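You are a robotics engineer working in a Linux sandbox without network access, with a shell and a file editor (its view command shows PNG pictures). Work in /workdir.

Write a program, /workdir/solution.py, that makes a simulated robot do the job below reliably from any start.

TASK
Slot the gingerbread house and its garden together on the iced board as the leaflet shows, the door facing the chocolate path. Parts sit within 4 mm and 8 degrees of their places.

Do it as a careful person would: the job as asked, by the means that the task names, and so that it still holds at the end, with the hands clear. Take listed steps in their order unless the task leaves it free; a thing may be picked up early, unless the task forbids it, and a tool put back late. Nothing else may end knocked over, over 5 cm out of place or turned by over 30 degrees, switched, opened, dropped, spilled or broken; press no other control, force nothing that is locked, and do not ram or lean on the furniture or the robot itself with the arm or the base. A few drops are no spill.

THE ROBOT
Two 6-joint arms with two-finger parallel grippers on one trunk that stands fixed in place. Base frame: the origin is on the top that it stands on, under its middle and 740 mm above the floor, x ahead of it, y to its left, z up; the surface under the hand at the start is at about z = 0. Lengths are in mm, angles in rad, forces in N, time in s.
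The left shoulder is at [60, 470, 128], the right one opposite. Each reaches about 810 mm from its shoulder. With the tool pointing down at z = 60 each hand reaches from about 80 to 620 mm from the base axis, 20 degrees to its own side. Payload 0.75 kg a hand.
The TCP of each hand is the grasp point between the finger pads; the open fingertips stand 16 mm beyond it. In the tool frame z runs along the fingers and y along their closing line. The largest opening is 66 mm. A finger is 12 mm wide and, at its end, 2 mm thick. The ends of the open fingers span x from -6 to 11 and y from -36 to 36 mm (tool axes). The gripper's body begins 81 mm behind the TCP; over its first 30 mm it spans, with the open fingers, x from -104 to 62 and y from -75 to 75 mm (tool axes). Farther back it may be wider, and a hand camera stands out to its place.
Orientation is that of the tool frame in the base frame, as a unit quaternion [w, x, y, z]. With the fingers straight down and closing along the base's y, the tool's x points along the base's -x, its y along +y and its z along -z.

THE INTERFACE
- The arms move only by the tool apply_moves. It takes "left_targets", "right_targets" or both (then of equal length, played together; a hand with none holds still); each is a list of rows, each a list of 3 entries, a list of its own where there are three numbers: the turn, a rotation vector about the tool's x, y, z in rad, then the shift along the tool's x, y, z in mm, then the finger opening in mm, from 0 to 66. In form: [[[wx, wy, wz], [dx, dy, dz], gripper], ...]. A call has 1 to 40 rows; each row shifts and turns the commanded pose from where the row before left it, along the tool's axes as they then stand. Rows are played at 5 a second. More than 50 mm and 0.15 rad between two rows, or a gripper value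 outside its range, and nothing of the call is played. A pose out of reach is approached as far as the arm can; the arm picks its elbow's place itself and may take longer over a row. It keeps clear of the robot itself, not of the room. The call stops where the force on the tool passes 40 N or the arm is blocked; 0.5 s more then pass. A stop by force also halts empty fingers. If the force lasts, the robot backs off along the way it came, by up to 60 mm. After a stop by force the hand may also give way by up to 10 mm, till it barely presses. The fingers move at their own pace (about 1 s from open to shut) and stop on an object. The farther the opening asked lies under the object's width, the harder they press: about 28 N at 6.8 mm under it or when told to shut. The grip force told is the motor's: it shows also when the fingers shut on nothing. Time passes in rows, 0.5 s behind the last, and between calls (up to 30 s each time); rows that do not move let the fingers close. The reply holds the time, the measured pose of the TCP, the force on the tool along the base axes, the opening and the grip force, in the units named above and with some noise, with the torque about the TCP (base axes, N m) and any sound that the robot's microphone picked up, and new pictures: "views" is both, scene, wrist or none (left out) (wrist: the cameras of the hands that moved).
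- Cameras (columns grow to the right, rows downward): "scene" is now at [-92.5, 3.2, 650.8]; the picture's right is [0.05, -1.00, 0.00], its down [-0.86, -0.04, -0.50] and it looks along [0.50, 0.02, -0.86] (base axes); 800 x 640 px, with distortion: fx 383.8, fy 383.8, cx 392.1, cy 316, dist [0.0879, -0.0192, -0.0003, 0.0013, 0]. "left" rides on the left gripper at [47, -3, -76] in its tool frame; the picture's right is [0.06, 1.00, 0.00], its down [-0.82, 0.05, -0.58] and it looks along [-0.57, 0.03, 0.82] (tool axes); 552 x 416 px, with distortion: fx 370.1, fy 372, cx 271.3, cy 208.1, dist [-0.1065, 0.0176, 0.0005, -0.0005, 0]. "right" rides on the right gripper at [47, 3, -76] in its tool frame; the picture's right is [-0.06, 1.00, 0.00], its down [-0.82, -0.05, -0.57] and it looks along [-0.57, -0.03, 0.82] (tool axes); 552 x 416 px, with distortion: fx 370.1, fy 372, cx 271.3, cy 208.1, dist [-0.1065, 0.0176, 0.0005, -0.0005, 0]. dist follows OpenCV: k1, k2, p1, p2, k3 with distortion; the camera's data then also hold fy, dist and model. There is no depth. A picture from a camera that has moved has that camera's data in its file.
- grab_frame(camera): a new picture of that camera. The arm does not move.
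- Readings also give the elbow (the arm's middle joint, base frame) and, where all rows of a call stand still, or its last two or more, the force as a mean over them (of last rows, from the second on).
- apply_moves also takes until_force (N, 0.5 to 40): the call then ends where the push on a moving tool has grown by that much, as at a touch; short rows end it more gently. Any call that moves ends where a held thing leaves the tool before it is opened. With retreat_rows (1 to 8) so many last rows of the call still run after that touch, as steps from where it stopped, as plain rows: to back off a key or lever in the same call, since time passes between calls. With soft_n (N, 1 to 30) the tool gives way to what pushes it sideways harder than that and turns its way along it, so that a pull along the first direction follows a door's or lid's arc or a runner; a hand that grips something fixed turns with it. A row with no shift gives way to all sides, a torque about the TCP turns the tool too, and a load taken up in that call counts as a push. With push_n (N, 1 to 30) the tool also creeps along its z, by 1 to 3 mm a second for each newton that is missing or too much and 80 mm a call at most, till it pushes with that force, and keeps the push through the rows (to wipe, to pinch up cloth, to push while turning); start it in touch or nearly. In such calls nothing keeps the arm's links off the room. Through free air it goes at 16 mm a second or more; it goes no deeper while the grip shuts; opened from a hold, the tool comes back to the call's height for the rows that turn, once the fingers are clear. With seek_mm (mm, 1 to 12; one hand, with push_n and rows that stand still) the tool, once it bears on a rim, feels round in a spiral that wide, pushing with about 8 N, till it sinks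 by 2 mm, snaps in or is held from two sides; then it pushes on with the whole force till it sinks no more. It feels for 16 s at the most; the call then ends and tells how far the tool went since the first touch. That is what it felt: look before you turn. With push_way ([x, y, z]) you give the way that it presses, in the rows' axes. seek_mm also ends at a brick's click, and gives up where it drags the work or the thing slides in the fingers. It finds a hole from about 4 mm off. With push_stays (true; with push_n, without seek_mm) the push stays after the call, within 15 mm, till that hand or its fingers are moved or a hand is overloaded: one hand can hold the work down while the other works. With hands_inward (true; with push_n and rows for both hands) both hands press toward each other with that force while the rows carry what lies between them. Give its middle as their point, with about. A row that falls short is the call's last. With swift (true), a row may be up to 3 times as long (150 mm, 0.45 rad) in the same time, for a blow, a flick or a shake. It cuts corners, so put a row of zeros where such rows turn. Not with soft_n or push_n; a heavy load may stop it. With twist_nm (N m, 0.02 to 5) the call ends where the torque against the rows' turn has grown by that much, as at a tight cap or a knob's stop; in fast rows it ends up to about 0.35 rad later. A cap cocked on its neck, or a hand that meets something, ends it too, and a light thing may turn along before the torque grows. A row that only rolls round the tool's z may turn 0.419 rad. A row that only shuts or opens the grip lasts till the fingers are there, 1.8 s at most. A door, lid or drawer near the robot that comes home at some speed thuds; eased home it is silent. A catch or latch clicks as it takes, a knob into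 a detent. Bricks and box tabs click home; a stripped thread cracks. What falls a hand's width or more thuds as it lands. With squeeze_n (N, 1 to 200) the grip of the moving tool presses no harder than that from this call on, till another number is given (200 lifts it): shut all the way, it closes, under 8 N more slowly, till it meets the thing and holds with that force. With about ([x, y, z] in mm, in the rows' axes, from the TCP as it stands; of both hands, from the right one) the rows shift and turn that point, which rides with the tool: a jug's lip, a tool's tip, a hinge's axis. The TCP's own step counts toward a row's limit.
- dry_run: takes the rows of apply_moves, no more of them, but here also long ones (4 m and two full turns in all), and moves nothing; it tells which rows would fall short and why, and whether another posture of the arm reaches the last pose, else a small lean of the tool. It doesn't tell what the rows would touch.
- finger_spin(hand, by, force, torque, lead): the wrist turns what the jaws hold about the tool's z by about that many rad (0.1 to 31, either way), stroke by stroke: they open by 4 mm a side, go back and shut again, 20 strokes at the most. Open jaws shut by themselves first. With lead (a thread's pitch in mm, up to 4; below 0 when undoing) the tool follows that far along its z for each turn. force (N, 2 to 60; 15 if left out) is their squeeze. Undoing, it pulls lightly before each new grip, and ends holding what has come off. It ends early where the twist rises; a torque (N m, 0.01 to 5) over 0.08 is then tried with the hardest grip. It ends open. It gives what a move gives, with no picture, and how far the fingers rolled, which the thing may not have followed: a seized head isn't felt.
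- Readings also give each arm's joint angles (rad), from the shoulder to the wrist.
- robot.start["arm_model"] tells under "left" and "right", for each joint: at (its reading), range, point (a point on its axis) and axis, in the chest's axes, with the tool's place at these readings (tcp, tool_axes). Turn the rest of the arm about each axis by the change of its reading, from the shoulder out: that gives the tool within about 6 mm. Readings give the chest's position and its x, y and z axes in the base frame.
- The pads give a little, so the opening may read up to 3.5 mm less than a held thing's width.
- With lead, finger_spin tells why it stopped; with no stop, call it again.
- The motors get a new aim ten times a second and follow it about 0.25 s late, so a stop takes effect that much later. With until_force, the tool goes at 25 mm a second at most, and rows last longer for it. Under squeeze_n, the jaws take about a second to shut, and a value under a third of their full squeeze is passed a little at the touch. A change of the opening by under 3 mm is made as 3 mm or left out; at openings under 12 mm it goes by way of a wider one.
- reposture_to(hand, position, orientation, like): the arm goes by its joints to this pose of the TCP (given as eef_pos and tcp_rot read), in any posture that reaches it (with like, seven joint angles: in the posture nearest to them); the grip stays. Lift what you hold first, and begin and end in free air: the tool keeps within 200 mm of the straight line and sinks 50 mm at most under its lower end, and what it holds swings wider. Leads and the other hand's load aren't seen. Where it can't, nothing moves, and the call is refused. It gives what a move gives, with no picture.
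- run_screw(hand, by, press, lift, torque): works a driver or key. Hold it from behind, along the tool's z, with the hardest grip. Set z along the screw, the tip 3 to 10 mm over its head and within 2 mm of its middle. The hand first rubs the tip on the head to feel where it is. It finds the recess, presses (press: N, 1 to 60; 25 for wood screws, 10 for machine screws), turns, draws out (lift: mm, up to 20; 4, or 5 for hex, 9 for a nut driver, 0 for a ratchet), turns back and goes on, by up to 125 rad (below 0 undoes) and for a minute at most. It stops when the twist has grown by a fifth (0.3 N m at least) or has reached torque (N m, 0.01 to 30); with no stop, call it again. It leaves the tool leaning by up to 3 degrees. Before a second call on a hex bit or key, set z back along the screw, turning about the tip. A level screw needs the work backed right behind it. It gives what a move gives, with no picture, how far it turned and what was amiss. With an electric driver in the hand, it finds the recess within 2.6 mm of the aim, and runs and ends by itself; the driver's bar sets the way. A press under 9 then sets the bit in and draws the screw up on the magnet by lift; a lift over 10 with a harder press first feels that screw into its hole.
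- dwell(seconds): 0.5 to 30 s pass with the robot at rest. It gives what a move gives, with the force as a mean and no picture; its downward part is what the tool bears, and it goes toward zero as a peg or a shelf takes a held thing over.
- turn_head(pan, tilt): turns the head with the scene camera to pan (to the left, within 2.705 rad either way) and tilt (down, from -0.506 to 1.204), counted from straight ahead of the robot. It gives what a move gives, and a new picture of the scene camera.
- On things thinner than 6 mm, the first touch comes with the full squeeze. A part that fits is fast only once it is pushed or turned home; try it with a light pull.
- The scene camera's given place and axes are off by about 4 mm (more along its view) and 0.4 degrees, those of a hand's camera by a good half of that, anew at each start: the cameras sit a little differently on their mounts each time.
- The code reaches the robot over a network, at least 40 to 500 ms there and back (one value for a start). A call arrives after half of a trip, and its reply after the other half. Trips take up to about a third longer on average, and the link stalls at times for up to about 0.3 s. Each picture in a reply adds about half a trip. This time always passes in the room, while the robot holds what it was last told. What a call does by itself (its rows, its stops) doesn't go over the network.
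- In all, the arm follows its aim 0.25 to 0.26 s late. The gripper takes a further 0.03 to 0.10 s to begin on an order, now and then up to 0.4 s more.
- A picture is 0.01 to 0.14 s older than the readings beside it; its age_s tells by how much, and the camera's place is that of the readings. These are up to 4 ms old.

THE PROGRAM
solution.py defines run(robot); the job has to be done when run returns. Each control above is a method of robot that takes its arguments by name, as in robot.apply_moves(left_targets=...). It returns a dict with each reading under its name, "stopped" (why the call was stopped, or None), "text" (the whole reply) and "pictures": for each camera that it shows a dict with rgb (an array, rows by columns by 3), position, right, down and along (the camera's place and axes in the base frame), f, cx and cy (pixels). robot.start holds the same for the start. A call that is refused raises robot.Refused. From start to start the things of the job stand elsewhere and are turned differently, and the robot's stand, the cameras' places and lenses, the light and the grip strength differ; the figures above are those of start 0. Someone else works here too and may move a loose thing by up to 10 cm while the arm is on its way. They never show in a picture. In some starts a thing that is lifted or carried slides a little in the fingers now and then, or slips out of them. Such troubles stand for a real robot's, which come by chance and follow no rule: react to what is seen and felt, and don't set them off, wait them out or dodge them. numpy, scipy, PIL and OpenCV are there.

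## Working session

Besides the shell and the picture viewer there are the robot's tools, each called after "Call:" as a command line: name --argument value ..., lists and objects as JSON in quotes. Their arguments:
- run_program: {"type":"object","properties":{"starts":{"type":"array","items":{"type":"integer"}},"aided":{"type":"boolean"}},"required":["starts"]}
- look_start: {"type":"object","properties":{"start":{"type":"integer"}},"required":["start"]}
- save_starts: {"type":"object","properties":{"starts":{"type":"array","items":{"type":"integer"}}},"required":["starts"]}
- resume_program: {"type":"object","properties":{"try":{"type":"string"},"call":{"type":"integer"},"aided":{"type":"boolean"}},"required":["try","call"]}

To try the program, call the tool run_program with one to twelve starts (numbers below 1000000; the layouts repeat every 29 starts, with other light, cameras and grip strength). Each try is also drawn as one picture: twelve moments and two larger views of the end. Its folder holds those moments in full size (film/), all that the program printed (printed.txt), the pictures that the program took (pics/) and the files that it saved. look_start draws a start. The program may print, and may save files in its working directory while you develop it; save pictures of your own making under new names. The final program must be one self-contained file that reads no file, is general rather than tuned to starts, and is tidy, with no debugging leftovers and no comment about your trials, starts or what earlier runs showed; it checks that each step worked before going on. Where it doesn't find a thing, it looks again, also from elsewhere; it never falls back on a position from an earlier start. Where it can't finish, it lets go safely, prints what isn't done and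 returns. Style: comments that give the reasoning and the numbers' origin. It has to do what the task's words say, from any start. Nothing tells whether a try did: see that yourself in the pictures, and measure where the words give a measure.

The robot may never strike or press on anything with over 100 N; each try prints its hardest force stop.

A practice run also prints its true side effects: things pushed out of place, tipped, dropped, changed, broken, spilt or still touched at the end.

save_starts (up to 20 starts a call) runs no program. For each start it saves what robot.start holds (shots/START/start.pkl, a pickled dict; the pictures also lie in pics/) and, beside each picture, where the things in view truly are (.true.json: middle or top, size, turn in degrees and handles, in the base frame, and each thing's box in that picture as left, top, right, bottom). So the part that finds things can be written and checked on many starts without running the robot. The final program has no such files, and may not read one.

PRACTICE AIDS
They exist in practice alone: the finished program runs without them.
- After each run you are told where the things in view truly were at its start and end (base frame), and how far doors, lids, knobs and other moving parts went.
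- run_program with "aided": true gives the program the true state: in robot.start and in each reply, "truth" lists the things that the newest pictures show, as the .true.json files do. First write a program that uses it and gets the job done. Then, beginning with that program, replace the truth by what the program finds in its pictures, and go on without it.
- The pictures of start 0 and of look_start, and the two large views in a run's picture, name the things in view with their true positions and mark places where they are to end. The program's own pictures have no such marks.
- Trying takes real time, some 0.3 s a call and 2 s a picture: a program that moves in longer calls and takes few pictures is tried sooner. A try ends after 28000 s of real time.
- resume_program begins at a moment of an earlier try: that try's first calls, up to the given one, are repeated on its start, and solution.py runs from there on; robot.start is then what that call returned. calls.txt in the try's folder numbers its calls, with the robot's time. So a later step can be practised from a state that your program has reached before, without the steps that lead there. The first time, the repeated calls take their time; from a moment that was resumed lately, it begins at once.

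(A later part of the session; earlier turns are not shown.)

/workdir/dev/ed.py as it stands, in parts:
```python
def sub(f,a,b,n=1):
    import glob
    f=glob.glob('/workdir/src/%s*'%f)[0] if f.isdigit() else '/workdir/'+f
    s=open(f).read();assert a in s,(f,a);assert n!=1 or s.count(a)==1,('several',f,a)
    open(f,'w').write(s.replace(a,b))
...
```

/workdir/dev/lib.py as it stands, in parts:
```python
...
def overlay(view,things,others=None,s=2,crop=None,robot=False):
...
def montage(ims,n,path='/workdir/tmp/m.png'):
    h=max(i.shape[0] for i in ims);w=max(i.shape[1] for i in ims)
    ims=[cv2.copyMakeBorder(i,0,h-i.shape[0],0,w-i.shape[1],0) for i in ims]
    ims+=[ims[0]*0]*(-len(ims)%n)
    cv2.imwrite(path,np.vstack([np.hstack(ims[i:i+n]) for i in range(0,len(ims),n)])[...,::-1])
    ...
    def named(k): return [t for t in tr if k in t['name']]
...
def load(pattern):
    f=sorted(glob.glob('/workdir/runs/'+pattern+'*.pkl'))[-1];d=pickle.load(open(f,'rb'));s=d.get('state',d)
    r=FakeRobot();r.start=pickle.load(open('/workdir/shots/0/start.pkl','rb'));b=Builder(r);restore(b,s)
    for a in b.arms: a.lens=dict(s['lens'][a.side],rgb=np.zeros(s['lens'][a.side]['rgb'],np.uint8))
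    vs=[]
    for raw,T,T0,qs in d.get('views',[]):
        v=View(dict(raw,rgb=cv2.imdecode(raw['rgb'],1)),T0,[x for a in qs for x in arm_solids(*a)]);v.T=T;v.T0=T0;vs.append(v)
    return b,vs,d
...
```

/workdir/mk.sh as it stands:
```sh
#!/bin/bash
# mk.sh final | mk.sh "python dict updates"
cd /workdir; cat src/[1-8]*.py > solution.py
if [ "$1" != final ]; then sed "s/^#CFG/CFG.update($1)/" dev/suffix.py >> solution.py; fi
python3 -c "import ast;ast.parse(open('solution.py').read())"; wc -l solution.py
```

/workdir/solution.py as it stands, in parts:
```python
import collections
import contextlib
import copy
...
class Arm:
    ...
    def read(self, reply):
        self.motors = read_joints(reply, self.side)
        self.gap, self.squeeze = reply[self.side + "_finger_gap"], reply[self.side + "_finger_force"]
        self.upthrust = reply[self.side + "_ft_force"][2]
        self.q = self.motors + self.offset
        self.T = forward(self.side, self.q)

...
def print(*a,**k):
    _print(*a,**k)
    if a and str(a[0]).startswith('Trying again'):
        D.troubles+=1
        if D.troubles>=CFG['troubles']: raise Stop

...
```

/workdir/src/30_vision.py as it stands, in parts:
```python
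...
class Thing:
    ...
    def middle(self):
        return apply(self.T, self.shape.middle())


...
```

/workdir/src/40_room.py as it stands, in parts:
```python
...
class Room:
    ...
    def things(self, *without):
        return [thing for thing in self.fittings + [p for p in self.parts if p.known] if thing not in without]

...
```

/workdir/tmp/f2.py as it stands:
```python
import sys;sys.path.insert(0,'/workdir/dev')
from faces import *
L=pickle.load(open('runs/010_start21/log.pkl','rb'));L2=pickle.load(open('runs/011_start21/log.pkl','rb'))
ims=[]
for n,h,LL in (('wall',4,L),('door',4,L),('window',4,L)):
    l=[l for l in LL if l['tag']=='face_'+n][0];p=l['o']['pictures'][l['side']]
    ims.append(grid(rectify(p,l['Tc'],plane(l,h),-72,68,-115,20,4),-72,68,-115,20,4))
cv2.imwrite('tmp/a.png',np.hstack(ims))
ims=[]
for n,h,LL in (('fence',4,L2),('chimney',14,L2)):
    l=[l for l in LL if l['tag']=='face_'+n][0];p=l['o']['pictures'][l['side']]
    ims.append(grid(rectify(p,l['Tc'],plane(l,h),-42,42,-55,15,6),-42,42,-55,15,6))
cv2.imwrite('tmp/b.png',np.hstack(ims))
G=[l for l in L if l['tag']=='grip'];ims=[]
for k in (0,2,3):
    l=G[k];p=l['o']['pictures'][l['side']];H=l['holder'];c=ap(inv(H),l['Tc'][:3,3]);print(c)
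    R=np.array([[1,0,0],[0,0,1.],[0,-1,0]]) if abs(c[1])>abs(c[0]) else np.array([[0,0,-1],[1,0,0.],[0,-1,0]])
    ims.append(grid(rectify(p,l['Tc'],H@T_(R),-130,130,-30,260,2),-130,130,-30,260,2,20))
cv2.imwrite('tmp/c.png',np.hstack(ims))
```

```bash
cd /workdir; cat sm; for s in 13 21 23 3 8 14; do echo == $s; grep -v '^$' runs/093_start$s/printed.txt | sed -n '/DROP/,$p' | cut -c1-170 | grep -v fitting | head -30; done
```

```text
#!/bin/bash
# sm RUN : summary of the troubles in each start of a run
cd /workdir; for d in runs/$1*; do echo "== $d"; grep -v '^$' $d/printed.txt | grep -E "${P:-Trying|!!|HARD|LOSE|slide|LAY|DRAG|shoved|END|TRUE|finished|Error|File|Giving}" | cut -c1-${W:-260} | tail -${N:-40}; done
== 13
 333  577  376s    DROP door gable [ 5.4 -1.  67.1]
Trying again: dropped on purpose.
 338  584  378s  RECOVER
 339  585  379s   LOSE door gable
 342  588  380s   open left from 0.0/8 to 14.9/0
 352  601  387s   overview
 352  601  387s   identify at [310.4 420.5  15. ]
 359  620  396s    find door gable 0.79 [300.9 415.   22.7] est-true [-0.1  6.   0.7] tilt 90/90 yaw 90/-90 2s
END wall 1.6 0.6; END wall 1.0 0.3; END window gable 1.4 0.5; END door gable None; END roof panel None; END roof panel None; END chimney None; END tree None; END tree Non
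TRUE wall 0.6; wall 0.3; wind 0.5; door [-371.4    6.4  -62.5]; roof [412.2  11.9 -94.7]; roof [319.7  11.9 -94.7]; chim [ 188.9  -99.  -124.6]; tree [-132.5   -5.9   -5.
 360  624  397s  finished
== 21
== 23
 342  668  402s    DROP door gable [  2.5 -13.   64.3]
Trying again: dropped on purpose.
 347  676  405s  RECOVER
 348  678  406s   LOSE door gable
 351  682  408s   open left from 0.0/16 to 15.0/0
 362  705  418s   overview
 362  705  418s   identify at [422.  380.7  15. ]
 369  727  427s    find door gable 0.71 [432.8 372.5  21.6] est-true [-0.2 -4.5 -0.4] tilt 91/90 yaw -96/-95 2s
END wall 0.6 1.1; END wall 0.9 0.2; END window gable 0.5 0.8; END door gable None; END roof panel None; END roof panel None; END chimney None; END tree None; END tree Non
TRUE wall 1.0; wall 0.0; wind 0.5; door [-352.   110.   -62.5]; roof [392.3  24.  -94.7]; roof [299.7  24.  -94.7]; chim [ 194.  -127.  -124.6]; tree [-122.    16.    -5.
 370  730  429s  finished
== 3
 412  687  428s    DROP window gable [ 27.2 -36.3  55.5]
Trying again: dropped on purpose.
 417  693  430s  RECOVER
 418  695  431s   LOSE window gable
 421  698  432s   open left from 0.0/9 to 15.2/0
 432  711  439s   overview
 432  711  439s   identify at [510.2 411.4  15. ]
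 439  725  446s    find window gable 0.82 [456.9 374.6  76.6] est-true [ 4.9 -2.4 -0.4] tilt 1/0 yaw 88/-92 2s
END wall 2.0 0.4; END wall 1.2 0.2; END door gable 1.1 1.1; END window gable None; END roof panel None; END roof panel None; END chimney None; END tree None; END tree Non
TRUE wall 0.3; wall 0.9; door 0.6; wind [ 355.2 -137.2   -7.5]; roof [-469.8   -7.4  -94.7]; roof [-377.3   -7.4  -94.7]; chim [-269.2   23.6 -124.6]; tree [127.7 -67.4  
 440  728  448s  finished
== 8
 339  597  399s    DROP door gable [ 19.2 -17.9  80.6]
Trying again: dropped on purpose.
 344  603  401s  RECOVER
 345  605  402s   LOSE door gable
 348  608  403s   open left from 0.0/13 to 15.0/0
 361  624  412s   overview
 361  624  412s   identify at [437.1 401.1  15. ]
 368  640  420s    find door gable 0.35 [384.1 374.   66.5] est-true [66.1  3.  44.5] tilt 2/90 yaw -91/-91 1s
 370  646  424s    find door gable 0.28 [391.2 369.   23.6] est-true [73.2 -2.   1.6] tilt 89/90 yaw -90/-91 2s
 370  646  424s   identify at [334.  377.5  15. ]
 374  663  433s    find door gable 0.82 [327.9 368.8  22.6] est-true [ 9.9 -2.2  0.6] tilt 90/90 yaw 89/-91 2s
END wall 1.3 0.3; END wall 2.1 0.5; END window gable 1.1 0.4; END door gable None; END roof panel None; END roof panel None; END chimney None; END tree None; END tree Non
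TRUE wall 1.0; wall 1.1; wind [ 1.6 -1.6  0.5]; door [ 12.8 340.4 -62.5]; roof [ -25.6 -397.6  -94.7]; roof [  66.9 -397.6  -94.7]; chim [  13.2 -231.6 -124.6]; tree [-33
 375  666  435s  finished
== 14
 131  332  229s    DROP wall [ -0.2 -21.3  80.2]
Trying again: dropped on purpose.
 136  338  231s  RECOVER
 137  340  232s   LOSE wall
 140  344  233s   open left from 0.0/11 to 15.1/0
 153  363  241s   overview roo 0.37/518 lol 0.34/84
 153  363  241s   identify at [233.1 373.1  15. ]
 160  378  249s    find wall 0.81 [231.2 371.6  17.5] est-true [-6.8 -0.4  0.5] tilt 107/107 yaw 82/-99 3s
END wall None; END wall None; END door gable None; END window gable None; END roof panel None; END roof panel None; END chimney None; END tree None; END tree None; END ma
TRUE wall [   1.  -379.8   -6. ]; wall [   7.3 -383.7  -43. ]; door [ -94.4 -334.4  -17.5]; wind [-143.7 -410.   -17.5]; roof [-89.8 326.4 -94.7]; roof [-69.3 366.3 -94.7
 161  382  251s  finished
```

```bash
cd /workdir; cat dev/f2.py; cat dev/lib.py; cat dev/ed.py; cat py; nproc; free -m
```

```text
from f1 import *
from multiprocessing import Pool
def one(a):
    n,name,seed=a;rng=np.random.default_rng(seed)
    room=true_room(n);room.put_in_order()
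    for p in room.parts[10:]: room.note(p)
    k=[i for i,pl in enumerate(room.places) if pl.name==name][seed%2 if name in('wall','tree','fence') else 0]
    for pl in room.places[:k]:
        p=[p for p in room.parts if p.name==pl.name and not p.place][0];p.T=room.board.T@pl.T;room.note(p)
    place=room.places[k];p=[p for p in room.parts if p.name==name and not p.place][0];src=p.middle();dst=(room.board.T@place.T)[:3,3]
    ground=room.relief(p)
    for _ in range(500):
        at=src+(dst-src)*rng.random()+rng.normal(0,40,3)
        T=shift(at*(1,1,0))@spin(Z,rng.uniform(0,360))@spin(X,90)@shift(-p.shape.middle())
        pts=apply(T,p.shape.skin);g=ground(pts)
        if np.ptp(g)>1: continue
        T=shift(Z*(g-pts[:,2]).max())@T
        if gaps(apply(T,p.shape.skin)[None]+Z*1,0,solids_of(room.things(p)))[0]>0.2: break
    else: return '%s none'%name
    p.T=T;room.note(p);m=p.middle()
    return '%s@%d,%d,%d:%s'%(name[:5],*m,do(room,place,lambda:[p]))
if __name__=='__main__':
    with Pool(8) as P:
        for name in sys.argv[1:]:
            print(' '.join(P.map(one,[(n,name.replace('_',' '),n) for n in range(8)])),flush=True)
import sys,pickle,glob,time,json
sys.path.insert(0,'/workdir/dev')
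for f in sorted(glob.glob('/workdir/src/[1-8]*.py')): exec(compile(open(f).read(),f,'exec'))
np.set_printoptions(suppress=True,linewidth=200,precision=2)
def overlay(view,things,others=None,s=2,crop=None,robot=False):
    im=cv2.resize(view.rgb,None,fx=s,fy=s,interpolation=cv2.INTER_CUBIC)
    for t in things:
        m=view.visible_marks(t,others if others is not None else things)
        if not len(m): continue
        uv,n,_=view.edges(m,t.T);off,cl=view.match(m,uv,n,2)
        for p,o,c in zip(uv,off,cl):
            col=(0,255,0) if c>0 and abs(o)<.8 else (255,255,0) if c>0 else (255,0,255)
            cv2.circle(im,tuple(np.round(((p+.5)*s-.5)*8).astype(int)),8,col,-1,cv2.LINE_AA,3)
    if robot:
        g=grid(np.arange(0,view.size[0],6),np.arange(0,view.size[1],6));P=np.c_[(g-view.centre)/view.focal,np.ones(len(g))]*900
        for p in g[hidden(P,np.zeros(3),view.robot,1.5)]: cv2.circle(im,tuple((p*s).astype(int)),1,(0,160,255),-1)
    if crop is not None:
        c=view.pixels(apply(inverse(view.T),crop[0]))*s;w,h=crop[1:]
        im=cv2.getRectSubPix(im,(w,h),(float(round(c[0]))+.5*(w%2==0),float(round(c[1]))+.5*(h%2==0)))
    return im
def montage(ims,n,path='/workdir/tmp/m.png'):
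    h=max(i.shape[0] for i in ims);w=max(i.shape[1] for i in ims)
    ims=[cv2.copyMakeBorder(i,0,h-i.shape[0],0,w-i.shape[1],0) for i in ims]
    ims+=[ims[0]*0]*(-len(ims)%n)
    cv2.imwrite(path,np.vstack([np.hstack(ims[i:i+n]) for i in range(0,len(ims),n)])[...,::-1])
def label(im,t):
    im=im.copy();cv2.putText(im,t,(4,16),0,.5,(0,0,0),3);cv2.putText(im,t,(4,16),0,.5,(255,255,0),1);return im
def logview(l):
    side=l['side'];p=l['o']['pictures'][side];o=l['o']
    rs=hand_solids(l['T'],o[side+'_finger_gap'])
    rs=hand_solids(l['Tc']@inverse(camera_pose(p))@read_tool(o,side),o[side+'_finger_gap'])
    if l.get('holder') is not None: rs+=hand_solids(l['holder'],o[('left' if side=='right' else 'right')+'_finger_gap'])
    return View(p,l['Tc'].copy(),rs)
def truth_of(o):
    t=o['truth'];return t['things'] if isinstance(t,dict) else t

LEAF={0:(517,-199,-85),1:(527,-233,-87),2:(516,-236,-90),3:(526,-259,-87),4:(518,-231,-91),5:(514,-301,-86),6:(533,-308,-85),7:(505,-293,-91),8:(513,-254,-96),9:(535,-297,-88),10:(492,-294,-91),11:(518,-285,-92),12:(523,-273,-87),13:(526,-235,-88),14:(524,-247,-95),15:(497,-262,-89),16:(470,-244,-87),17:(510,-232,-94),18:(519,-269,-94),19:(514,-289,-88),20:(461,-283,-91),21:(526,-224,-92),22:(467,-311,-87),23:(505,-288,-81),24:(502,-281,-98),25:(488,-241,-91),26:(497,-293,-89),27:(525,-224,-87),28:(509,-226,-92)}
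def true_room(n):
    tr=json.load(open(f'/workdir/shots/{n}/pics/000_scene.true.json'))['things'];room=Room()
    def named(k): return [t for t in tr if k in t['name']]
    b=named('iced')[0];room.board.T=level(*b['centre'][:2],0,b['yaw'])
    d=named('door')[0];room.rack.T=level(*d['centre'][:2],0,d['yaw'])
    f=min(named('fence'),key=lambda t:t['centre'][0]);room.tray.T=level(*f['centre'][:2],0,f['yaw'])
    x,y,a=LEAF[n];room.leaflet.T=level(x,y,0,a)
    room.fittings=[room.board,room.leaflet,room.rack,room.tray]
    for p,t in zip(room.parts[10:],named('roof')+named('chim')+named('lolli')):
        R=spin(Z,t['yaw'])@spin(X,t['tilt'])
        if p.name=='chimney' and t['tilt']>80 and t['centre'][2]>16: R=spin(Z,t['yaw'])@spin(Y,90)
        p.T=shift(t['centre'])@R@shift(-p.shape.middle())
    for p in room.parts: p.known=True
    return room
def desc(g):
    return '%s w%.0f z%s x%s b%d c%.1f'%(apply(g['T'],PINCH).round(),g['width'],g['T'][:3,2].round(1),g['T'][:3,0].round(1),g['back'],g['cost'])
def why(room,side,part,P,lift,top=3):
    res=[]
    for g in all_grips(part.kind):
        tool=P@g['T'];qs=solve_joints(side,np.array([tool,tool@shift(-g['back']*Z),shift(lift)@tool]))
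        if joint_room(qs[0])<-0.1: continue
        op=np.array([g["width"]+SPARE]*2+[g['width']])
        c=clearance(side,qs,op,solids_of(room.things(part)))
        res.append((min(c.min(),100*joint_room(qs).min()),g,qs,op,c))
    for _,g,qs,op,c in sorted(res,key=lambda r:-r[0])[:top]:
        k=c.argmin();d={t.name:clearance(side,qs[k,None],op[k],t.solids())[0] for t in room.things(part)};d['room']=clearance(side,qs[k,None],op[k],[])[0]-.001
        print('     ',side,desc(g),'gaps',c.round(1),min(d,key=d.get),'room',joint_room(qs).round(2),qs[joint_room(qs).argmin()].round(1))

class FakeRobot: Refused=Exception
_sfx=open('/workdir/dev/suffix.py').read()
exec(_sfx[_sfx.index('Room.all_places='):_sfx.index('def keep(')])
def load(pattern):
    f=sorted(glob.glob('/workdir/runs/'+pattern+'*.pkl'))[-1];d=pickle.load(open(f,'rb'));s=d.get('state',d)
    r=FakeRobot();r.start=pickle.load(open('/workdir/shots/0/start.pkl','rb'));b=Builder(r);restore(b,s)
    for a in b.arms: a.lens=dict(s['lens'][a.side],rgb=np.zeros(s['lens'][a.side]['rgb'],np.uint8))
    vs=[]
    for raw,T,T0,qs in d.get('views',[]):
        v=View(dict(raw,rgb=cv2.imdecode(raw['rgb'],1)),T0,[x for a in qs for x in arm_solids(*a)]);v.T=T;v.T0=T0;vs.append(v)
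    return b,vs,d
def dT(A,B,p):
    d=drift(A@inverse(B),p);return '%s %s'%(d[:3],d[3:]/DEG)
def views_at(run,b,lo,hi):
    """hand pictures of a run taken in calls lo..hi, as Views; sets the arms to the last of them"""
    C=pickle.load(open('/workdir/runs/%s/calls.pkl'%run,'rb'));out=[];last={}
    P=[(f,json.load(open(f))) for f in sorted(glob.glob('/workdir/runs/%s/pics/*t.json'%run))]
    for c in C:
        if c[0]>hi: break
        a=b.arms[c[1]=='right'];a.q,a.motors,a.gap=c[3],c[4],c[6];a.T=forward(a.side,a.q)
        if c[0]<lo: continue
        pos=(forward(a.side,a.motors)@a.mount)[:3,3]
        d,f,j=min(((norm(j['position']-pos),f,j) for f,j in P if a.side in f.split('/')[-1]),key=lambda x:x[0])
        if d<2.5: last[f]=(c[0],b.view(dict(j,rgb=cv2.imread(f[:-4]+'png')[...,::-1].copy()),a.T@a.camera),a.side)
    return sorted(last.values(),key=lambda x:x[0])
def sub(f,a,b,n=1):
    import glob
    f=glob.glob('/workdir/src/%s*'%f)[0] if f.isdigit() else '/workdir/'+f
    s=open(f).read();assert a in s,(f,a);assert n!=1 or s.count(a)==1,('several',f,a)
    open(f,'w').write(s.replace(a,b))
def between(f,a,b,new):
    import glob
    f=glob.glob('/workdir/src/%s*'%f)[0] if f.isdigit() else '/workdir/'+f
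    s=open(f).read();i=s.index(a);j=s.index(b,i+1) if b else len(s)
    open(f,'w').write(s[:i]+new+s[j:])
#!/bin/bash
cd /workdir; OMP_NUM_THREADS=1 OPENBLAS_NUM_THREADS=1 PYTHONPATH=$PYTHONPATH:/workdir/dev exec python3 "$@"
2
               total        used        free      shared  buff/cache   available
Mem:            3984         386        3386          13         483        3598
Swap:              0           0           0
```

```bash
cd /workdir; cat > tmp/e.py <<'EOF'
from ed import *
sub('10','import collections\n','''"""Slots the gingerbread house and its garden together, in the leaflet's order.

Each part is a measured shape whose colour edges are fitted to the pictures. The program
  1. finds the board, the leaflet, the rack and the tray with the head's camera,
  2. calibrates both arms and their cameras on the board's slots,
  3. looks for the loose parts, and for any that has gone astray,
  4. picks for each part a hand and a grip that suit both where it is and where it goes,
  5. lowers it into its place in small steps, while the other hand's camera measures it,
  6. and measures everything once more at the end.
Whatever goes wrong raises Trouble; the hands then back off, look again and plan anew.
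Lengths are in mm, forces in N, and angles in rad unless degrees are named.
"""

import collections
''')
EOF
./py tmp/e.py; ./mk.sh final; python3 -m pyflakes solution.py 2>&1 | head; cat > dev/unused.py <<'EOF'
import ast,re,collections
s=open('/workdir/solution.py').read();t=ast.parse(s)
names=set()
for n in ast.walk(t):
    if isinstance(n,(ast.FunctionDef,ast.ClassDef)): names.add(n.name)
    elif isinstance(n,ast.Name) and isinstance(n.ctx,ast.Store): names.add(n.id)
    elif isinstance(n,ast.Attribute) and isinstance(n.ctx,ast.Store): names.add(n.attr)
    elif isinstance(n,ast.alias): names.add(n.name)
used=collections.Counter()
for n in ast.walk(t):
    if isinstance(n,ast.Name) and isinstance(n.ctx,ast.Load): used[n.id]+=1
    elif isinstance(n,ast.Attribute) and isinstance(n.ctx,ast.Load): used[n.attr]+=1
print('unused',[n for n in names if not used[n]])
for f in ast.walk(t):
    if isinstance(f,ast.FunctionDef):
        L={n.id for n in ast.walk(f) if isinstance(n,ast.Name) and isinstance(n.ctx,ast.Load)}
        u=[a.arg for a in f.args.args if a.arg not in L and a.arg!='self']+[n.id for n in ast.walk(f) if isinstance(n,ast.Name) and isinstance(n.ctx,ast.Store) and n.id not in L and n.id!='_']
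        if u: print(f.name,u)
print('long',[(i+1,len(l)) for i,l in enumerate(s.split('\n')) if len(l)>130])
EOF
python3 dev/unused.py
```

```text
2393 solution.py
python3.13: No module named pyflakes
unused ['numpy', '_']
long [(1824, 131)]
```

Call:
run_program --starts '[200,201]'

```text
start 200: the program ran to its end; ended at 3618 s after 2272 calls; force stops 0; side effects: none; picture: runs/094_start200/film.png
truly, at the start (base frame, mm): iced house board middle [333.0, 41.0, 13.0], turned -89.0 degrees; gingerbread side wall middle [308.0, 393.0, 54.0], turned -78.0 degrees; door gable middle [357.0, 403.0, 67.0], turned -78.0 degrees; gingerbread roof panel middle [265.0, -325.0, 32.0], turned 0.0 degrees; biscuit tree middle [431.0, 297.0, 56.0], turned -78.0 degrees; biscuit fence middle [415.0, -197.0, 33.0], turned -90.0 degrees; lollipop middle [472.0, -170.0, 5.0], turned -38.0 degrees; gingerbread side wall middle [260.0, 383.0, 54.0], turned -78.0 degrees; window gable middle [406.0, 414.0, 67.0], turned -78.0 degrees; gingerbread roof panel middle [407.0, -304.0, 32.0], turned 99.0 degrees; biscuit tree middle [382.0, 286.0, 56.0], turned -78.0 degrees; biscuit fence middle [365.0, -197.0, 33.0], turned -90.0 degrees; lollipop middle [310.0, -222.0, 45.0], turned -90.0 degrees; gingerbread chimney middle [245.0, -195.0, 41.0], turned -90.0 degrees; gingerbread man middle [334.0, 276.0, 54.0], turned -78.0 degrees; biscuit snowman middle [285.0, 265.0, 54.0], turned -78.0 degrees
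truly, at the end (base frame, mm): iced house board middle [333.0, 41.0, 13.0], turned -89.0 degrees; gingerbread side wall middle [370.0, -3.0, 60.0], turned -179.0 degrees; door gable middle [329.0, 41.0, 85.0], turned 92.0 degrees; gingerbread roof panel middle [368.0, 88.0, 127.0], turned 92.0 degrees; biscuit tree middle [391.0, 159.0, 62.0], turned -89.0 degrees; biscuit fence middle [231.0, 137.0, 39.0], turned -89.0 degrees; lollipop middle [258.0, 75.0, 51.0], turned -87.0 degrees; gingerbread side wall middle [367.0, 87.0, 60.0], turned -179.0 degrees; window gable middle [408.0, 43.0, 85.0], turned -88.0 degrees; gingerbread roof panel middle [370.0, -4.0, 127.0], turned -88.0 degrees; biscuit tree middle [396.0, -74.0, 62.0], turned -88.0 degrees; biscuit fence middle [235.0, -59.0, 39.0], turned -89.0 degrees; lollipop middle [258.0, 6.0, 51.0], turned 94.0 degrees; gingerbread chimney middle [369.0, 42.0, 165.0], turned 92.0 degrees; gingerbread man middle [286.0, 152.0, 60.0], turned -88.0 degrees; biscuit snowman middle [291.0, -72.0, 60.0], turned -89.0 degrees
Trying again: the lollipop is not seen where it should be.
Trying again: the lollipop is not seen where it should be.
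Trying again: the lollipop is not seen where it should be.
Trying again: the lollipop is not seen where it should be.
Trying again: the fingers missed the lollipop.
Trying again: the fence does not come free.
Trying again: the fingers do not stop where they are told.
Trying again: the fence does not come free.
The house and its garden are built.

start 201: the program ran to its end; ended at 2088 s after 1342 calls; force stops 0; side effects: none; picture: runs/094_start201/film.png
truly, at the start (base frame, mm): iced house board middle [291.0, 39.0, 13.0], turned -14.0 degrees; gingerbread side wall middle [325.0, 403.0, 54.0], turned -89.0 degrees; door gable middle [375.0, 404.0, 67.0], turned -89.0 degrees; gingerbread roof panel middle [265.0, -325.0, 32.0], turned 0.0 degrees; biscuit tree middle [428.0, 285.0, 56.0], turned -89.0 degrees; biscuit fence middle [415.0, -197.0, 33.0], turned -90.0 degrees; lollipop middle [324.0, -132.0, 5.0], turned -107.0 degrees; gingerbread side wall middle [275.0, 401.0, 54.0], turned -89.0 degrees; window gable middle [425.0, 405.0, 67.0], turned -89.0 degrees; gingerbread roof panel middle [385.0, -325.0, 32.0], turned 0.0 degrees; biscuit tree middle [378.0, 284.0, 56.0], turned -89.0 degrees; biscuit fence middle [365.0, -197.0, 33.0], turned -90.0 degrees; lollipop middle [310.0, -222.0, 45.0], turned -90.0 degrees; gingerbread chimney middle [238.0, -166.0, 41.0], turned -177.0 degrees; gingerbread man middle [328.0, 283.0, 54.0], turned -89.0 degrees; biscuit snowman middle [278.0, 281.0, 54.0], turned -89.0 degrees
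truly, at the end (base frame, mm): iced house board middle [291.0, 39.0, 13.0], turned -14.0 degrees; gingerbread side wall middle [255.0, 84.0, 60.0], turned -104.0 degrees; door gable middle [290.0, 34.0, 85.0], turned 166.0 degrees; gingerbread roof panel middle [254.0, 85.0, 127.0], turned 166.0 degrees; biscuit tree middle [418.0, 70.0, 62.0], turned 166.0 degrees; biscuit fence middle [173.0, -35.0, 39.0], turned 166.0 degrees; lollipop middle [239.0, -26.0, 51.0], turned 165.0 degrees; gingerbread side wall middle [343.0, 63.0, 60.0], turned 76.0 degrees; window gable middle [308.0, 112.0, 85.0], turned -14.0 degrees; gingerbread roof panel middle [344.0, 63.0, 127.0], turned -14.0 degrees; biscuit tree middle [192.0, 125.0, 62.0], turned 166.0 degrees; biscuit fence middle [363.0, -81.0, 39.0], turned 166.0 degrees; lollipop middle [309.0, -42.0, 51.0], turned -17.0 degrees; gingerbread chimney middle [299.0, 74.0, 165.0], turned 166.0 degrees; gingerbread man middle [172.0, 21.0, 60.0], turned -14.0 degrees; biscuit snowman middle [389.0, -31.0, 60.0], turned -14.0 degrees
The house and its garden are built.
```

View /workdir/runs/094_start200/film.png

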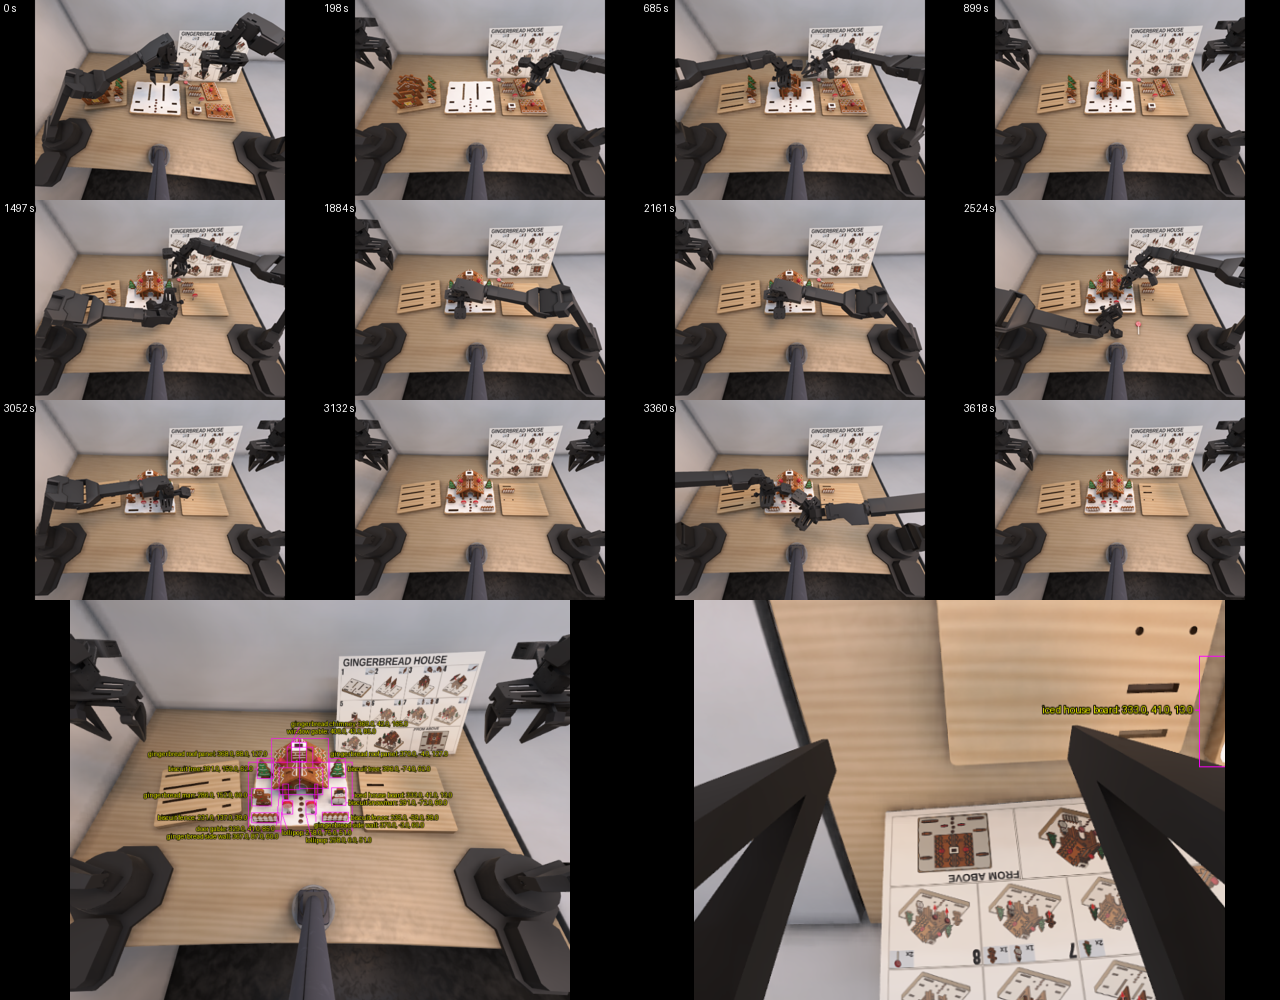

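```bash
cd /workdir; ls runs/094_start200; ls runs/094_start200/pics | wc -l; head -5 runs/094_start200/calls.txt | cut -c1-200; grep -n turn_head runs/094_start200/calls.txt | cut -c1-60 | awk '{printf "%s | ", $0}' | cut -c1-3000
```

```text
calls.txt
film
film.png
pics
printed.txt
solution.py
616
1 0.8 s reposture_to
2 1.6 s reposture_to
3 8.4 s apply_moves
4 11.2 s apply_moves
5 12.4 s turn_head
5:5 12.4 s turn_head | 34:34 130.3 s turn_head | 35:35 131.6 s turn_head | 70:70 260.0 s turn_head | 144:144 357.2 s turn_head | 214:214 449.0 s turn_head | 287:287 550.7 s turn_head | 392:392 699.7 s turn_head | 461:461 799.2 s turn_head | 530:530 889.9 s turn_head | 533:533 898.9 s turn_head | 534:534 900.7 s turn_head | 603:603 986.6 s turn_head | 668:668 1077.0 s turn_head | 796:796 1247.8 s turn_head | 863:863 1348.7 s turn_head | 953:953 1500.2 s turn_head | 1029:1029 1604.4 s turn_head | 1123:1123 1741.2 s turn_head | 1186:1186 1862.3 s turn_head | 1193:1193 1884.5 s turn_head | 1228:1228 1951.6 s turn_head | 1235:1235 1973.9 s turn_head | 1276:1276 2062.8 s turn_head | 1283:1283 2084.7 s turn_head | 1317:1317 2138.1 s turn_head | 1324:1324 2160.6 s turn_head | 1348:1348 2187.1 s turn_head | 1461:1461 2360.0 s turn_head | 1484:1484 2403.2 s turn_head | 1485:1485 2405.0 s turn_head | 1557:1557 2524.2 s turn_head | 1621:1621 2607.0 s turn_head | 1693:1693 2714.8 s turn_head | 1777:1777 2816.6 s turn_head | 1831:1831 2896.5 s turn_head | 1832:1832 2898.4 s turn_head | 1955:1955 3071.4 s turn_head | 1956:1956 3073.3 s turn_head | 2000:2000 3132.4 s turn_head | 2001:2001 3134.3 s turn_head | 2134:2134 3359.8 s turn_head | 2242:2242 3515.7 s turn_head | 2243:2243 3517.4 s turn_head | 
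```

```bash
cd /workdir; ls runs/094_start200/pics | grep png | tr '\n' ' ' | cut -c1-100; cat runs/094_start200/pics/$(ls runs/094_start200/pics | grep json | head -200 | tail -1); sed -n '1160,1240p' runs/094_start200/calls.txt | awk '{printf "%s %s %s| ", $1,$2,substr($4,1,5)}'
```

```text
000_left.png 000_right.png 000_scene.png 006_scene.png 009_left.png 012_left.png 015_left.png 018_le
{"position": [364.1, -253.6, 170.3], "right": [-0.9998, 0.021, 0.0071], "down": [0.0206, 0.7703, 0.6374], "along": [0.0079, 0.6374, -0.7706], "f": 370.1, "cx": 271.3, "cy": 208.1, "fy": 372.0, "dist": [-0.1065, 0.0176, 0.0005, -0.0005, 0], "model": "radial", "age_s": 0.039}1160 1827.5 apply| 1161 1828.3 apply| 1162 1830.3 apply| 1163 1831.2 repos| 1164 1832.0 apply| 1165 1832.8 apply| 1166 1833.6 apply| 1167 1834.4 apply| 1168 1835.2 apply| 1169 1836.0 apply| 1170 1836.8 apply| 1171 1840.2 apply| 1172 1841.0 apply| 1173 1844.7 apply| 1174 1845.5 apply| 1175 1848.5 apply| 1176 1849.3 apply| 1177 1850.9 apply| 1178 1851.7 apply| 1179 1852.5 apply| 1180 1853.5 apply| 1181 1854.3 apply| 1182 1855.1 apply| 1183 1856.0 apply| 1184 1857.6 apply| 1185 1861.2 apply| 1186 1862.3 turn_| 1187 1863.7 apply| 1188 1870.8 apply| 1189 1871.7 apply| 1190 1873.7 apply| 1191 1874.5 apply| 1192 1883.4 apply| 1193 1884.5 turn_| 1194 1887.7 apply| 1195 1888.5 apply| 1196 1894.9 apply| 1197 1895.7 apply| 1198 1898.8 apply| 1199 1899.6 apply| 1200 1901.5 apply| 1201 1902.3 repos| 1202 1903.1 apply| 1203 1903.9 apply| 1204 1905.0 apply| 1205 1905.8 apply| 1206 1906.7 apply| 1207 1907.5 apply| 1208 1908.3 apply| 1209 1909.1 apply| 1210 1909.9 apply| 1211 1914.8 apply| 1212 1915.6 apply| 1213 1922.3 apply| 1214 1923.1 apply| 1215 1931.0 apply| 1216 1936.1 apply| 1217 1936.9 apply| 1218 1938.4 apply| 1219 1939.2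 apply| 1220 1940.0 apply| 1221 1940.8 apply| 1222 1941.6 apply| 1223 1942.4 apply| 1224 1943.2 apply| 1225 1944.0 apply| 1226 1945.6 apply| 1227 1950.5 apply| 1228 1951.6 turn_| 1229 1953.2 apply| 1230 1960.3 apply| 1231 1961.1 apply| 1232 1963.0 apply| 1233 1963.8 apply| 1234 1972.8 apply| 1235 1973.9 turn_| 1236 1977.4 apply| 1237 1978.2 apply| 1238 1985.0 apply| 1239 1985.8 apply| 1240 1988.6 apply| 
```

```bash
cd /workdir; ./mk.sh "verbose=0,troubles=12"
```

```text
2564 solution.py
```

Call:
run_program --starts '[200,202]'

```text
start 200: the program ran to its end; ended at 2814 s after 1777 calls; force stops 0; side effects: none; picture: runs/095_start200/film.png
truly, at the start (base frame, mm): iced house board middle [333.0, 41.0, 13.0], turned -89.0 degrees; gingerbread side wall middle [308.0, 393.0, 54.0], turned -78.0 degrees; door gable middle [357.0, 403.0, 67.0], turned -78.0 degrees; gingerbread roof panel middle [265.0, -325.0, 32.0], turned 0.0 degrees; biscuit tree middle [431.0, 297.0, 56.0], turned -78.0 degrees; biscuit fence middle [415.0, -197.0, 33.0], turned -90.0 degrees; lollipop middle [472.0, -170.0, 5.0], turned -38.0 degrees; gingerbread side wall middle [260.0, 383.0, 54.0], turned -78.0 degrees; window gable middle [406.0, 414.0, 67.0], turned -78.0 degrees; gingerbread roof panel middle [407.0, -304.0, 32.0], turned 99.0 degrees; biscuit tree middle [382.0, 286.0, 56.0], turned -78.0 degrees; biscuit fence middle [365.0, -197.0, 33.0], turned -90.0 degrees; lollipop middle [310.0, -222.0, 45.0], turned -90.0 degrees; gingerbread chimney middle [245.0, -195.0, 41.0], turned -90.0 degrees; gingerbread man middle [334.0, 276.0, 54.0], turned -78.0 degrees; biscuit snowman middle [285.0, 265.0, 54.0], turned -78.0 degrees
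truly, at the end (base frame, mm): iced house board middle [333.0, 41.0, 13.0], turned -89.0 degrees; gingerbread side wall middle [369.0, -3.0, 60.0], turned -179.0 degrees; door gable middle [328.0, 41.0, 85.0], turned 92.0 degrees; gingerbread roof panel middle [367.0, 89.0, 127.0], turned 92.0 degrees; biscuit tree middle [391.0, 158.0, 62.0], turned -89.0 degrees; biscuit fence middle [235.0, -59.0, 39.0], turned 92.0 degrees; lollipop middle [259.0, 4.0, 51.0], turned -86.0 degrees; gingerbread side wall middle [367.0, 87.0, 60.0], turned -179.0 degrees; window gable middle [408.0, 43.0, 85.0], turned -88.0 degrees; gingerbread roof panel middle [370.0, -4.0, 127.0], turned -88.0 degrees; biscuit tree middle [396.0, -73.0, 62.0], turned -88.0 degrees; biscuit fence middle [231.0, 137.0, 39.0], turned -89.0 degrees; lollipop middle [257.0, 76.0, 51.0], turned 92.0 degrees; gingerbread chimney middle [370.0, 42.0, 165.0], turned 92.0 degrees; gingerbread man middle [286.0, 152.0, 60.0], turned -88.0 degrees; biscuit snowman middle [291.0, -72.0, 60.0], turned -89.0 degrees

start 202: the program ran to its end; ended at 2514 s after 1652 calls; force stops 0; side effects: none; picture: runs/095_start202/film.png
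truly, at the start (base frame, mm): iced house board middle [323.0, 21.0, 13.0], turned -177.0 degrees; gingerbread side wall middle [334.0, 407.0, 54.0], turned -93.0 degrees; door gable middle [384.0, 404.0, 67.0], turned -93.0 degrees; gingerbread roof panel middle [264.0, -373.0, 32.0], turned 2.0 degrees; biscuit tree middle [428.0, 282.0, 56.0], turned -93.0 degrees; biscuit fence middle [408.0, -239.0, 33.0], turned -88.0 degrees; lollipop middle [464.0, -182.0, 5.0], turned 23.0 degrees; gingerbread side wall middle [284.0, 410.0, 54.0], turned -93.0 degrees; window gable middle [434.0, 402.0, 67.0], turned -93.0 degrees; gingerbread roof panel middle [384.0, -368.0, 32.0], turned 2.0 degrees; biscuit tree middle [378.0, 284.0, 56.0], turned -93.0 degrees; biscuit fence middle [358.0, -241.0, 33.0], turned -88.0 degrees; lollipop middle [471.0, -240.0, 7.0], turned 143.0 degrees; gingerbread chimney middle [218.0, -224.0, 41.0], turned 18.0 degrees; gingerbread man middle [328.0, 287.0, 54.0], turned -93.0 degrees; biscuit snowman middle [278.0, 290.0, 54.0], turned -93.0 degrees
truly, at the end (base frame, mm): iced house board middle [323.0, 21.0, 13.0], turned -177.0 degrees; gingerbread side wall middle [279.0, -16.0, 60.0], turned -88.0 degrees; door gable middle [323.0, 26.0, 85.0], turned -178.0 degrees; gingerbread roof panel middle [278.0, -15.0, 127.0], turned -178.0 degrees; biscuit tree middle [441.0, -34.0, 62.0], turned 3.0 degrees; biscuit fence middle [417.0, 125.0, 39.0], turned -178.0 degrees; lollipop middle [356.0, 98.0, 51.0], turned 4.0 degrees; gingerbread side wall middle [369.0, -12.0, 60.0], turned 93.0 degrees; window gable middle [326.0, -54.0, 85.0], turned -178.0 degrees; gingerbread roof panel middle [371.0, -12.0, 127.0], turned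 2.0 degrees; biscuit tree middle [209.0, -44.0, 62.0], turned 2.0 degrees; biscuit fence middle [220.0, 116.0, 39.0], turned -177.0 degrees; lollipop middle [283.0, 94.0, 51.0], turned 2.0 degrees; gingerbread chimney middle [324.0, -13.0, 165.0], turned -178.0 degrees; gingerbread man middle [433.0, 70.0, 60.0], turned 3.0 degrees; biscuit snowman middle [209.0, 61.0, 60.0], turned 4.0 degrees
```

```bash
cd /workdir; W=200 ./sm 095; grep -v '^$' runs/095_start200/printed.txt | grep -n -E 'lollipop|Trying' | sed -n '1,80p' | cut -c1-190 | tail -60
```

```text
== runs/095_start200
 188  407  231s   slide left 23 in 6, short 5.0, aside 0.8 f [5.4, -8.4, 4.4]
 387  678  393s    !! right stopped in row 11 (right hand): the held thing left the tool; the commanded pose is now the measured one [] [-1.6, -2.2, -1.7]
Trying again: the right arm stopped: stopped in row 11 (right hand): the held thing left the tool; the commanded pose is now the measured one.
 389  681  394s   LOSE roof panel
1157 1784 1056s   slide right 29 in 8, short 3.9, aside 0.9 f [-4.3, -19.1, -3.4]
Trying again: the lollipop is not seen where it should be.
1203 1878 1119s   slide right 28 in 11, short 5.8, aside 0.5 f [-2.3, -13.7, -3.0]
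Trying again: the lollipop is not seen where it should be.
Trying again: the lollipop is not seen where it should be.
Trying again: the lollipop is not seen where it should be.
END wall 1.6 0.8; END wall 0.5 0.7; END window gable 1.4 0.8; END door gable 0.5 0.9; END roof panel 1.2 0.3; END roof panel 0.7 0.5; END chimney 2.0 1.7; END tree 1.2 0.7; END tree 1.0 1.3; END man 0
1777 2814 1719s  finished
== runs/095_start202
 344  589  327s   slide left 52 in 16, short 3.5, aside 0.8 f [0.2, -1.8, 0.8]
 766 1136  652s   slide left 54 in 11, short 2.6, aside 1.0 f [0.7, -0.6, -4.4]
1105 1653  989s   slide left 60 in 16, short 2.5, aside 1.4 f [-0.3, -3.8, 12.5]
1162 1739 1056s   slide left 26 in 8, short 10.8, aside 1.3 f [2.2, -1.1, 6.2]
1238 1850 1140s   slide right 36 in 12, short 2.0, aside 0.7 f [-7.2, -2.3, 7.9]
1313 1950 1199s   slide left 53 in 12, short 2.7, aside 1.2 f [-1.7, 13.3, 7.3]
END wall 0.9 0.6; END wall 1.0 0.8; END door gable 0.5 0.3; END window gable 0.3 1.0; END roof panel 0.7 0.6; END roof panel 1.6 0.5; END chimney 1.0 1.7; END tree 0.4 0.4; END tree 1.1 1.6; END man 0
1652 2514 1507s  finished
21:  47  171  102s   find lollipop 0.28 [ 402.2 -321.1   33.3]  2s
24:  51  191  113s   find lollipop 0.80 [ 474.  -168.7    2.5]  2s
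27:  55  209  125s   find lollipop 0.57 [ 313.3 -220.4   43.6]  2s
28:  57  216  130s   find lollipop 0.51 [ 312.8 -220.3   42.9]  2s
97:Trying again: the right arm stopped: stopped in row 11 (right hand): the held thing left the tool; the commanded pose is now the measured one.
232:1094 1667  967s  route lollipop right 2.1 [ 0.  0. 58.] w30 z[ 0.   0.4 -0.9] b30  4s
233:1094 1667  988s  route lollipop right 12.1 [ 0.  5. 58.] w30 z[-0.  -1.   0.3] b18 ('via', True, array([  68.4, -168.2,    3.2])) 22s
234:1094 1667  988s  TAKE right lollipop [ 0.  0. 58.] w30 z[ 0.   0.4 -0.9] b30
235:1099 1703  999s   pin lollipop True 0.90/15 moved [ 1.4 -0.6  0.5] [-0.1 -6.8 -1.2] 
237:1124 1726 1010s  INSERT right lollipop [-36. -75.  14.]
238:1134 1756 1030s    pin lollipop True  moved [ 1.9 -0.3  2.1] [-1.5 -4.1 -0.4] 
240:1145 1768 1041s    pin lollipop False 0.56/16 0.35/76 moved [ 0.  0. -0.] [ 0. -0. -0.] 
241:1147 1773 1046s    pin lollipop False 0.40/16 0.39/76 0.37/75 moved [ 0.  0. -0.] [ 0.  0. -0.] 
242:1149 1777 1050s    pin lollipop False 0.40/16 0.37/76 0.35/75 0.36/75 moved [-0.  0. -0.] [-0.  0. -0.] 
244:Trying again: the lollipop is not seen where it should be.
256:1167 1814 1077s  route lollipop right 0.7 [ 0.  0. 58.] w30 z[ 0.   0.4 -0.9] b30  1s
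257:1167 1814 1077s  INSERT right lollipop [-36. -75.  14.]
258:1173 1828 1086s    pin lollipop True  moved [ 0.2 -0.1  2.2] [-1.   0.7 -0.6] 
260:1187 1844 1098s    pin lollipop False 0.64/13 0.31/76 moved [-0.  0. -0.] [0. 0. 0.] 
261:1189 1854 1105s    pin lollipop False 0.63/13 0.32/76 0.52/49 moved [-0.  0. -0.] [-0. -0. -0.] 
262:1192 1868 1114s    pin lollipop False 0.68/13 0.31/76 0.50/46 0.31/76 moved [-0.  0. -0.] [ 0. -0.  0.] 
264:Trying again: the lollipop is not seen where it should be.
276:1213 1909 1142s  route lollipop right 0.6 [ 0.  0. 58.] w30 z[ 0.   0.4 -0.9] b30  1s
277:1213 1909 1142s  INSERT right lollipop [-36. -75.  14.]
278:1219 1923 1153s    pin lollipop True  moved [0.1 0.1 2.3] [-0.9  0.4 -0.1] 
280:1236 1942 1166s    pin lollipop True  moved [-0.2 -0.6  0.2] [ 0.1  1.3 -0.2] 
283:1251 1956 1173s    pin lollipop True  moved [-0.7 -0.1 -2.7] [ 0.  -1.5  0.1] 
286:1252 1957 1192s  route lollipop right 12.3 [ 0.  5. 58.] w30 z[-0.  -1.   0.3] b18 ('via', True, array([  88.5, -180. ,    3.2])) 18s
287:1252 1957 1192s  TAKE right lollipop [ 0.  5. 58.] w30 z[-0.  -1.   0.3] b18
288:1258 1991 1203s   pin lollipop True 0.84/74 moved [ 0.1 -0.7 -0. ] [ 0.2 -0.6  0.2] 
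290:1284 2014 1215s  INSERT right lollipop [ 215.6 -251.9    3.3]
291:1290 2035 1228s    pin lollipop True  moved [ 0.3 -0.8 -0.9] [ 0.2 -0.2  0.1] 
293:1302 2048 1236s    pin lollipop True  moved [0.2 0.7 1.3] [ 0.1 -0.1 -0.1] 
296:1315 2060 1242s    pin lollipop True  moved [-0.2 -0.1  0.1] [-1.  -0.4 -0.3] 
299:1316 2062 1245s  route lollipop right 4.5 [ 0.  6. 58.] w30 z[-0.  -0.7 -0.7] b24  2s
300:1316 2062 1245s  TAKE right lollipop [ 0.  6. 58.] w30 z[-0.  -0.7 -0.7] b24
301:1320 2080 1252s   pin lollipop True 0.86/94 moved [-1.3  0.7  0.7] [ 1.   0.  -0.1] 
303:1339 2098 1259s  INSERT right lollipop [ 36. -75.  14.]
304:1345 2117 1272s    pin lollipop True  moved [-0.3 -0.6  1.4] [-0.   0.1  1. ] 
306:1360 2132 1282s    pin lollipop True  moved [-1.5 -2.1  0.4] [-4.9 -0.  -4.8] 
308:1372 2146 1294s    pin lollipop True  moved [1.5 3.2 0.7] [5.2 0.  2.4] 
310:1384 2159 1304s    pin lollipop False 0.41/70 0.31/68 moved [-0.  0. -0.] [ 0. -0. -0.] 
311:1386 2162 1307s    pin lollipop False 0.40/70 0.30/68 0.33/68 moved [-0.  0. -0.] [ 0. -0.  0.] 
312:1388 2166 1313s    pin lollipop False 0.39/70 0.29/68 0.33/68 0.33/68 moved [-0.  0. -0.] [ 0. -0.  0.] 
313:Trying again: the lollipop is not seen where it should be.
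325:1405 2204 1340s  route lollipop right 1.0 [ 0.  6. 58.] w30 z[-0.  -0.7 -0.7] b24  1s
326:1405 2204 1340s  INSERT right lollipop [ 36. -75.  14.]
327:1411 2219 1350s    pin lollipop True  moved [ 0.3 -0.6  0.3] [ 0.4 -0.1 -1. ] 
329:1423 2232 1361s    pin lollipop False 0.36/64 0.33/70 moved [-0.  0. -0.] [ 0. -0.  0.] 
330:1425 2236 1367s    pin lollipop False 0.36/64 0.33/70 0.30/70 moved [-0.  0. -0.] [ 0. -0. -0.] 
331:1427 2240 1372s    pin lollipop False 0.35/64 0.34/70 0.33/72 0.38/72 moved [-0.  0. -0.] [ 0. -0.  0.] 
332:Trying again: the lollipop is not seen where it should be.
344:1445 2278 1398s  route lollipop right 0.5 [ 0.  6. 58.] w30 z[-0.  -0.7 -0.7] b24  1s
345:1445 2278 1398s  INSERT right lollipop [ 36. -75.  14.]
346:1451 2294 1408s    pin lollipop True  moved [ 0.8 -0.2 -1.2] [ 1.2 -0.8 17.8] 
348:1465 2315 1426s    pin lollipop True  moved [ 0.1 -0.9 -0.3] [0.7 0.1 1. ] 
351:1477 2326 1433s    pin lollipop True  moved [-1.3  1.1 -0.6] [-1.   0.3  1.1] 
430:1774 2804 1714s    pin lollipop True  moved [1.3 0.2 0.8] [-1.   0.6 -0.4] 
432:1774 2804 1714s    pin lollipop True  moved [-0.1 -0.1 -0.2] [-0.6  0.7  1.3] 
438:END wall 1.6 0.8; END wall 0.5 0.7; END window gable 1.4 0.8; END door gable 0.5 0.9; END roof panel 1.2 0.3; END roof panel 0.7 0.5; END chimney 2.0 1.7; END tree 1.2 0.7; END tree 1.0 
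```

```bash
cd /workdir; cat dev/mm.py; ls runs/095_start200/dbg | grep -E '^(1134|1149|1388|1372)' 
```

```text
from lib import *
ims=[cv2.imread(f)[...,::-1] for k in sys.argv[2:] for f in sorted(glob.glob('runs/%s*/dbg/%s*.jpg'%(sys.argv[1],k)))]
w=max(i.shape[1] for i in ims);montage(ims,max(1,1700//w))
1134_065_pin_lollipop.jpg
1134_065_pin_lollipop.pkl
1149_068_pin_lollipop.jpg
1149_068_pin_lollipop.pkl
1372_083_pin_lollipop.jpg
1372_083_pin_lollipop.pkl
1388_086_pin_lollipop.jpg
1388_086_pin_lollipop.pkl
```

```bash
cd /workdir; cat > tmp/a.py <<'EOF'
from lib import *
ims=[]
for n in ('1134','1149','1388'):
    b,vs,d=load('095_start200/dbg/'+n);p=b.room.parts[d['part']]
    for v in vs[:4]: ims.append(overlay(v,[p],b.room.things(),s=2,crop=(p.middle(),400,400)))
    ims+=[ims[0]*0]*(-len(ims)%4)
montage(ims,4)
EOF
./py tmp/a.py
```

```text
(no output)
```

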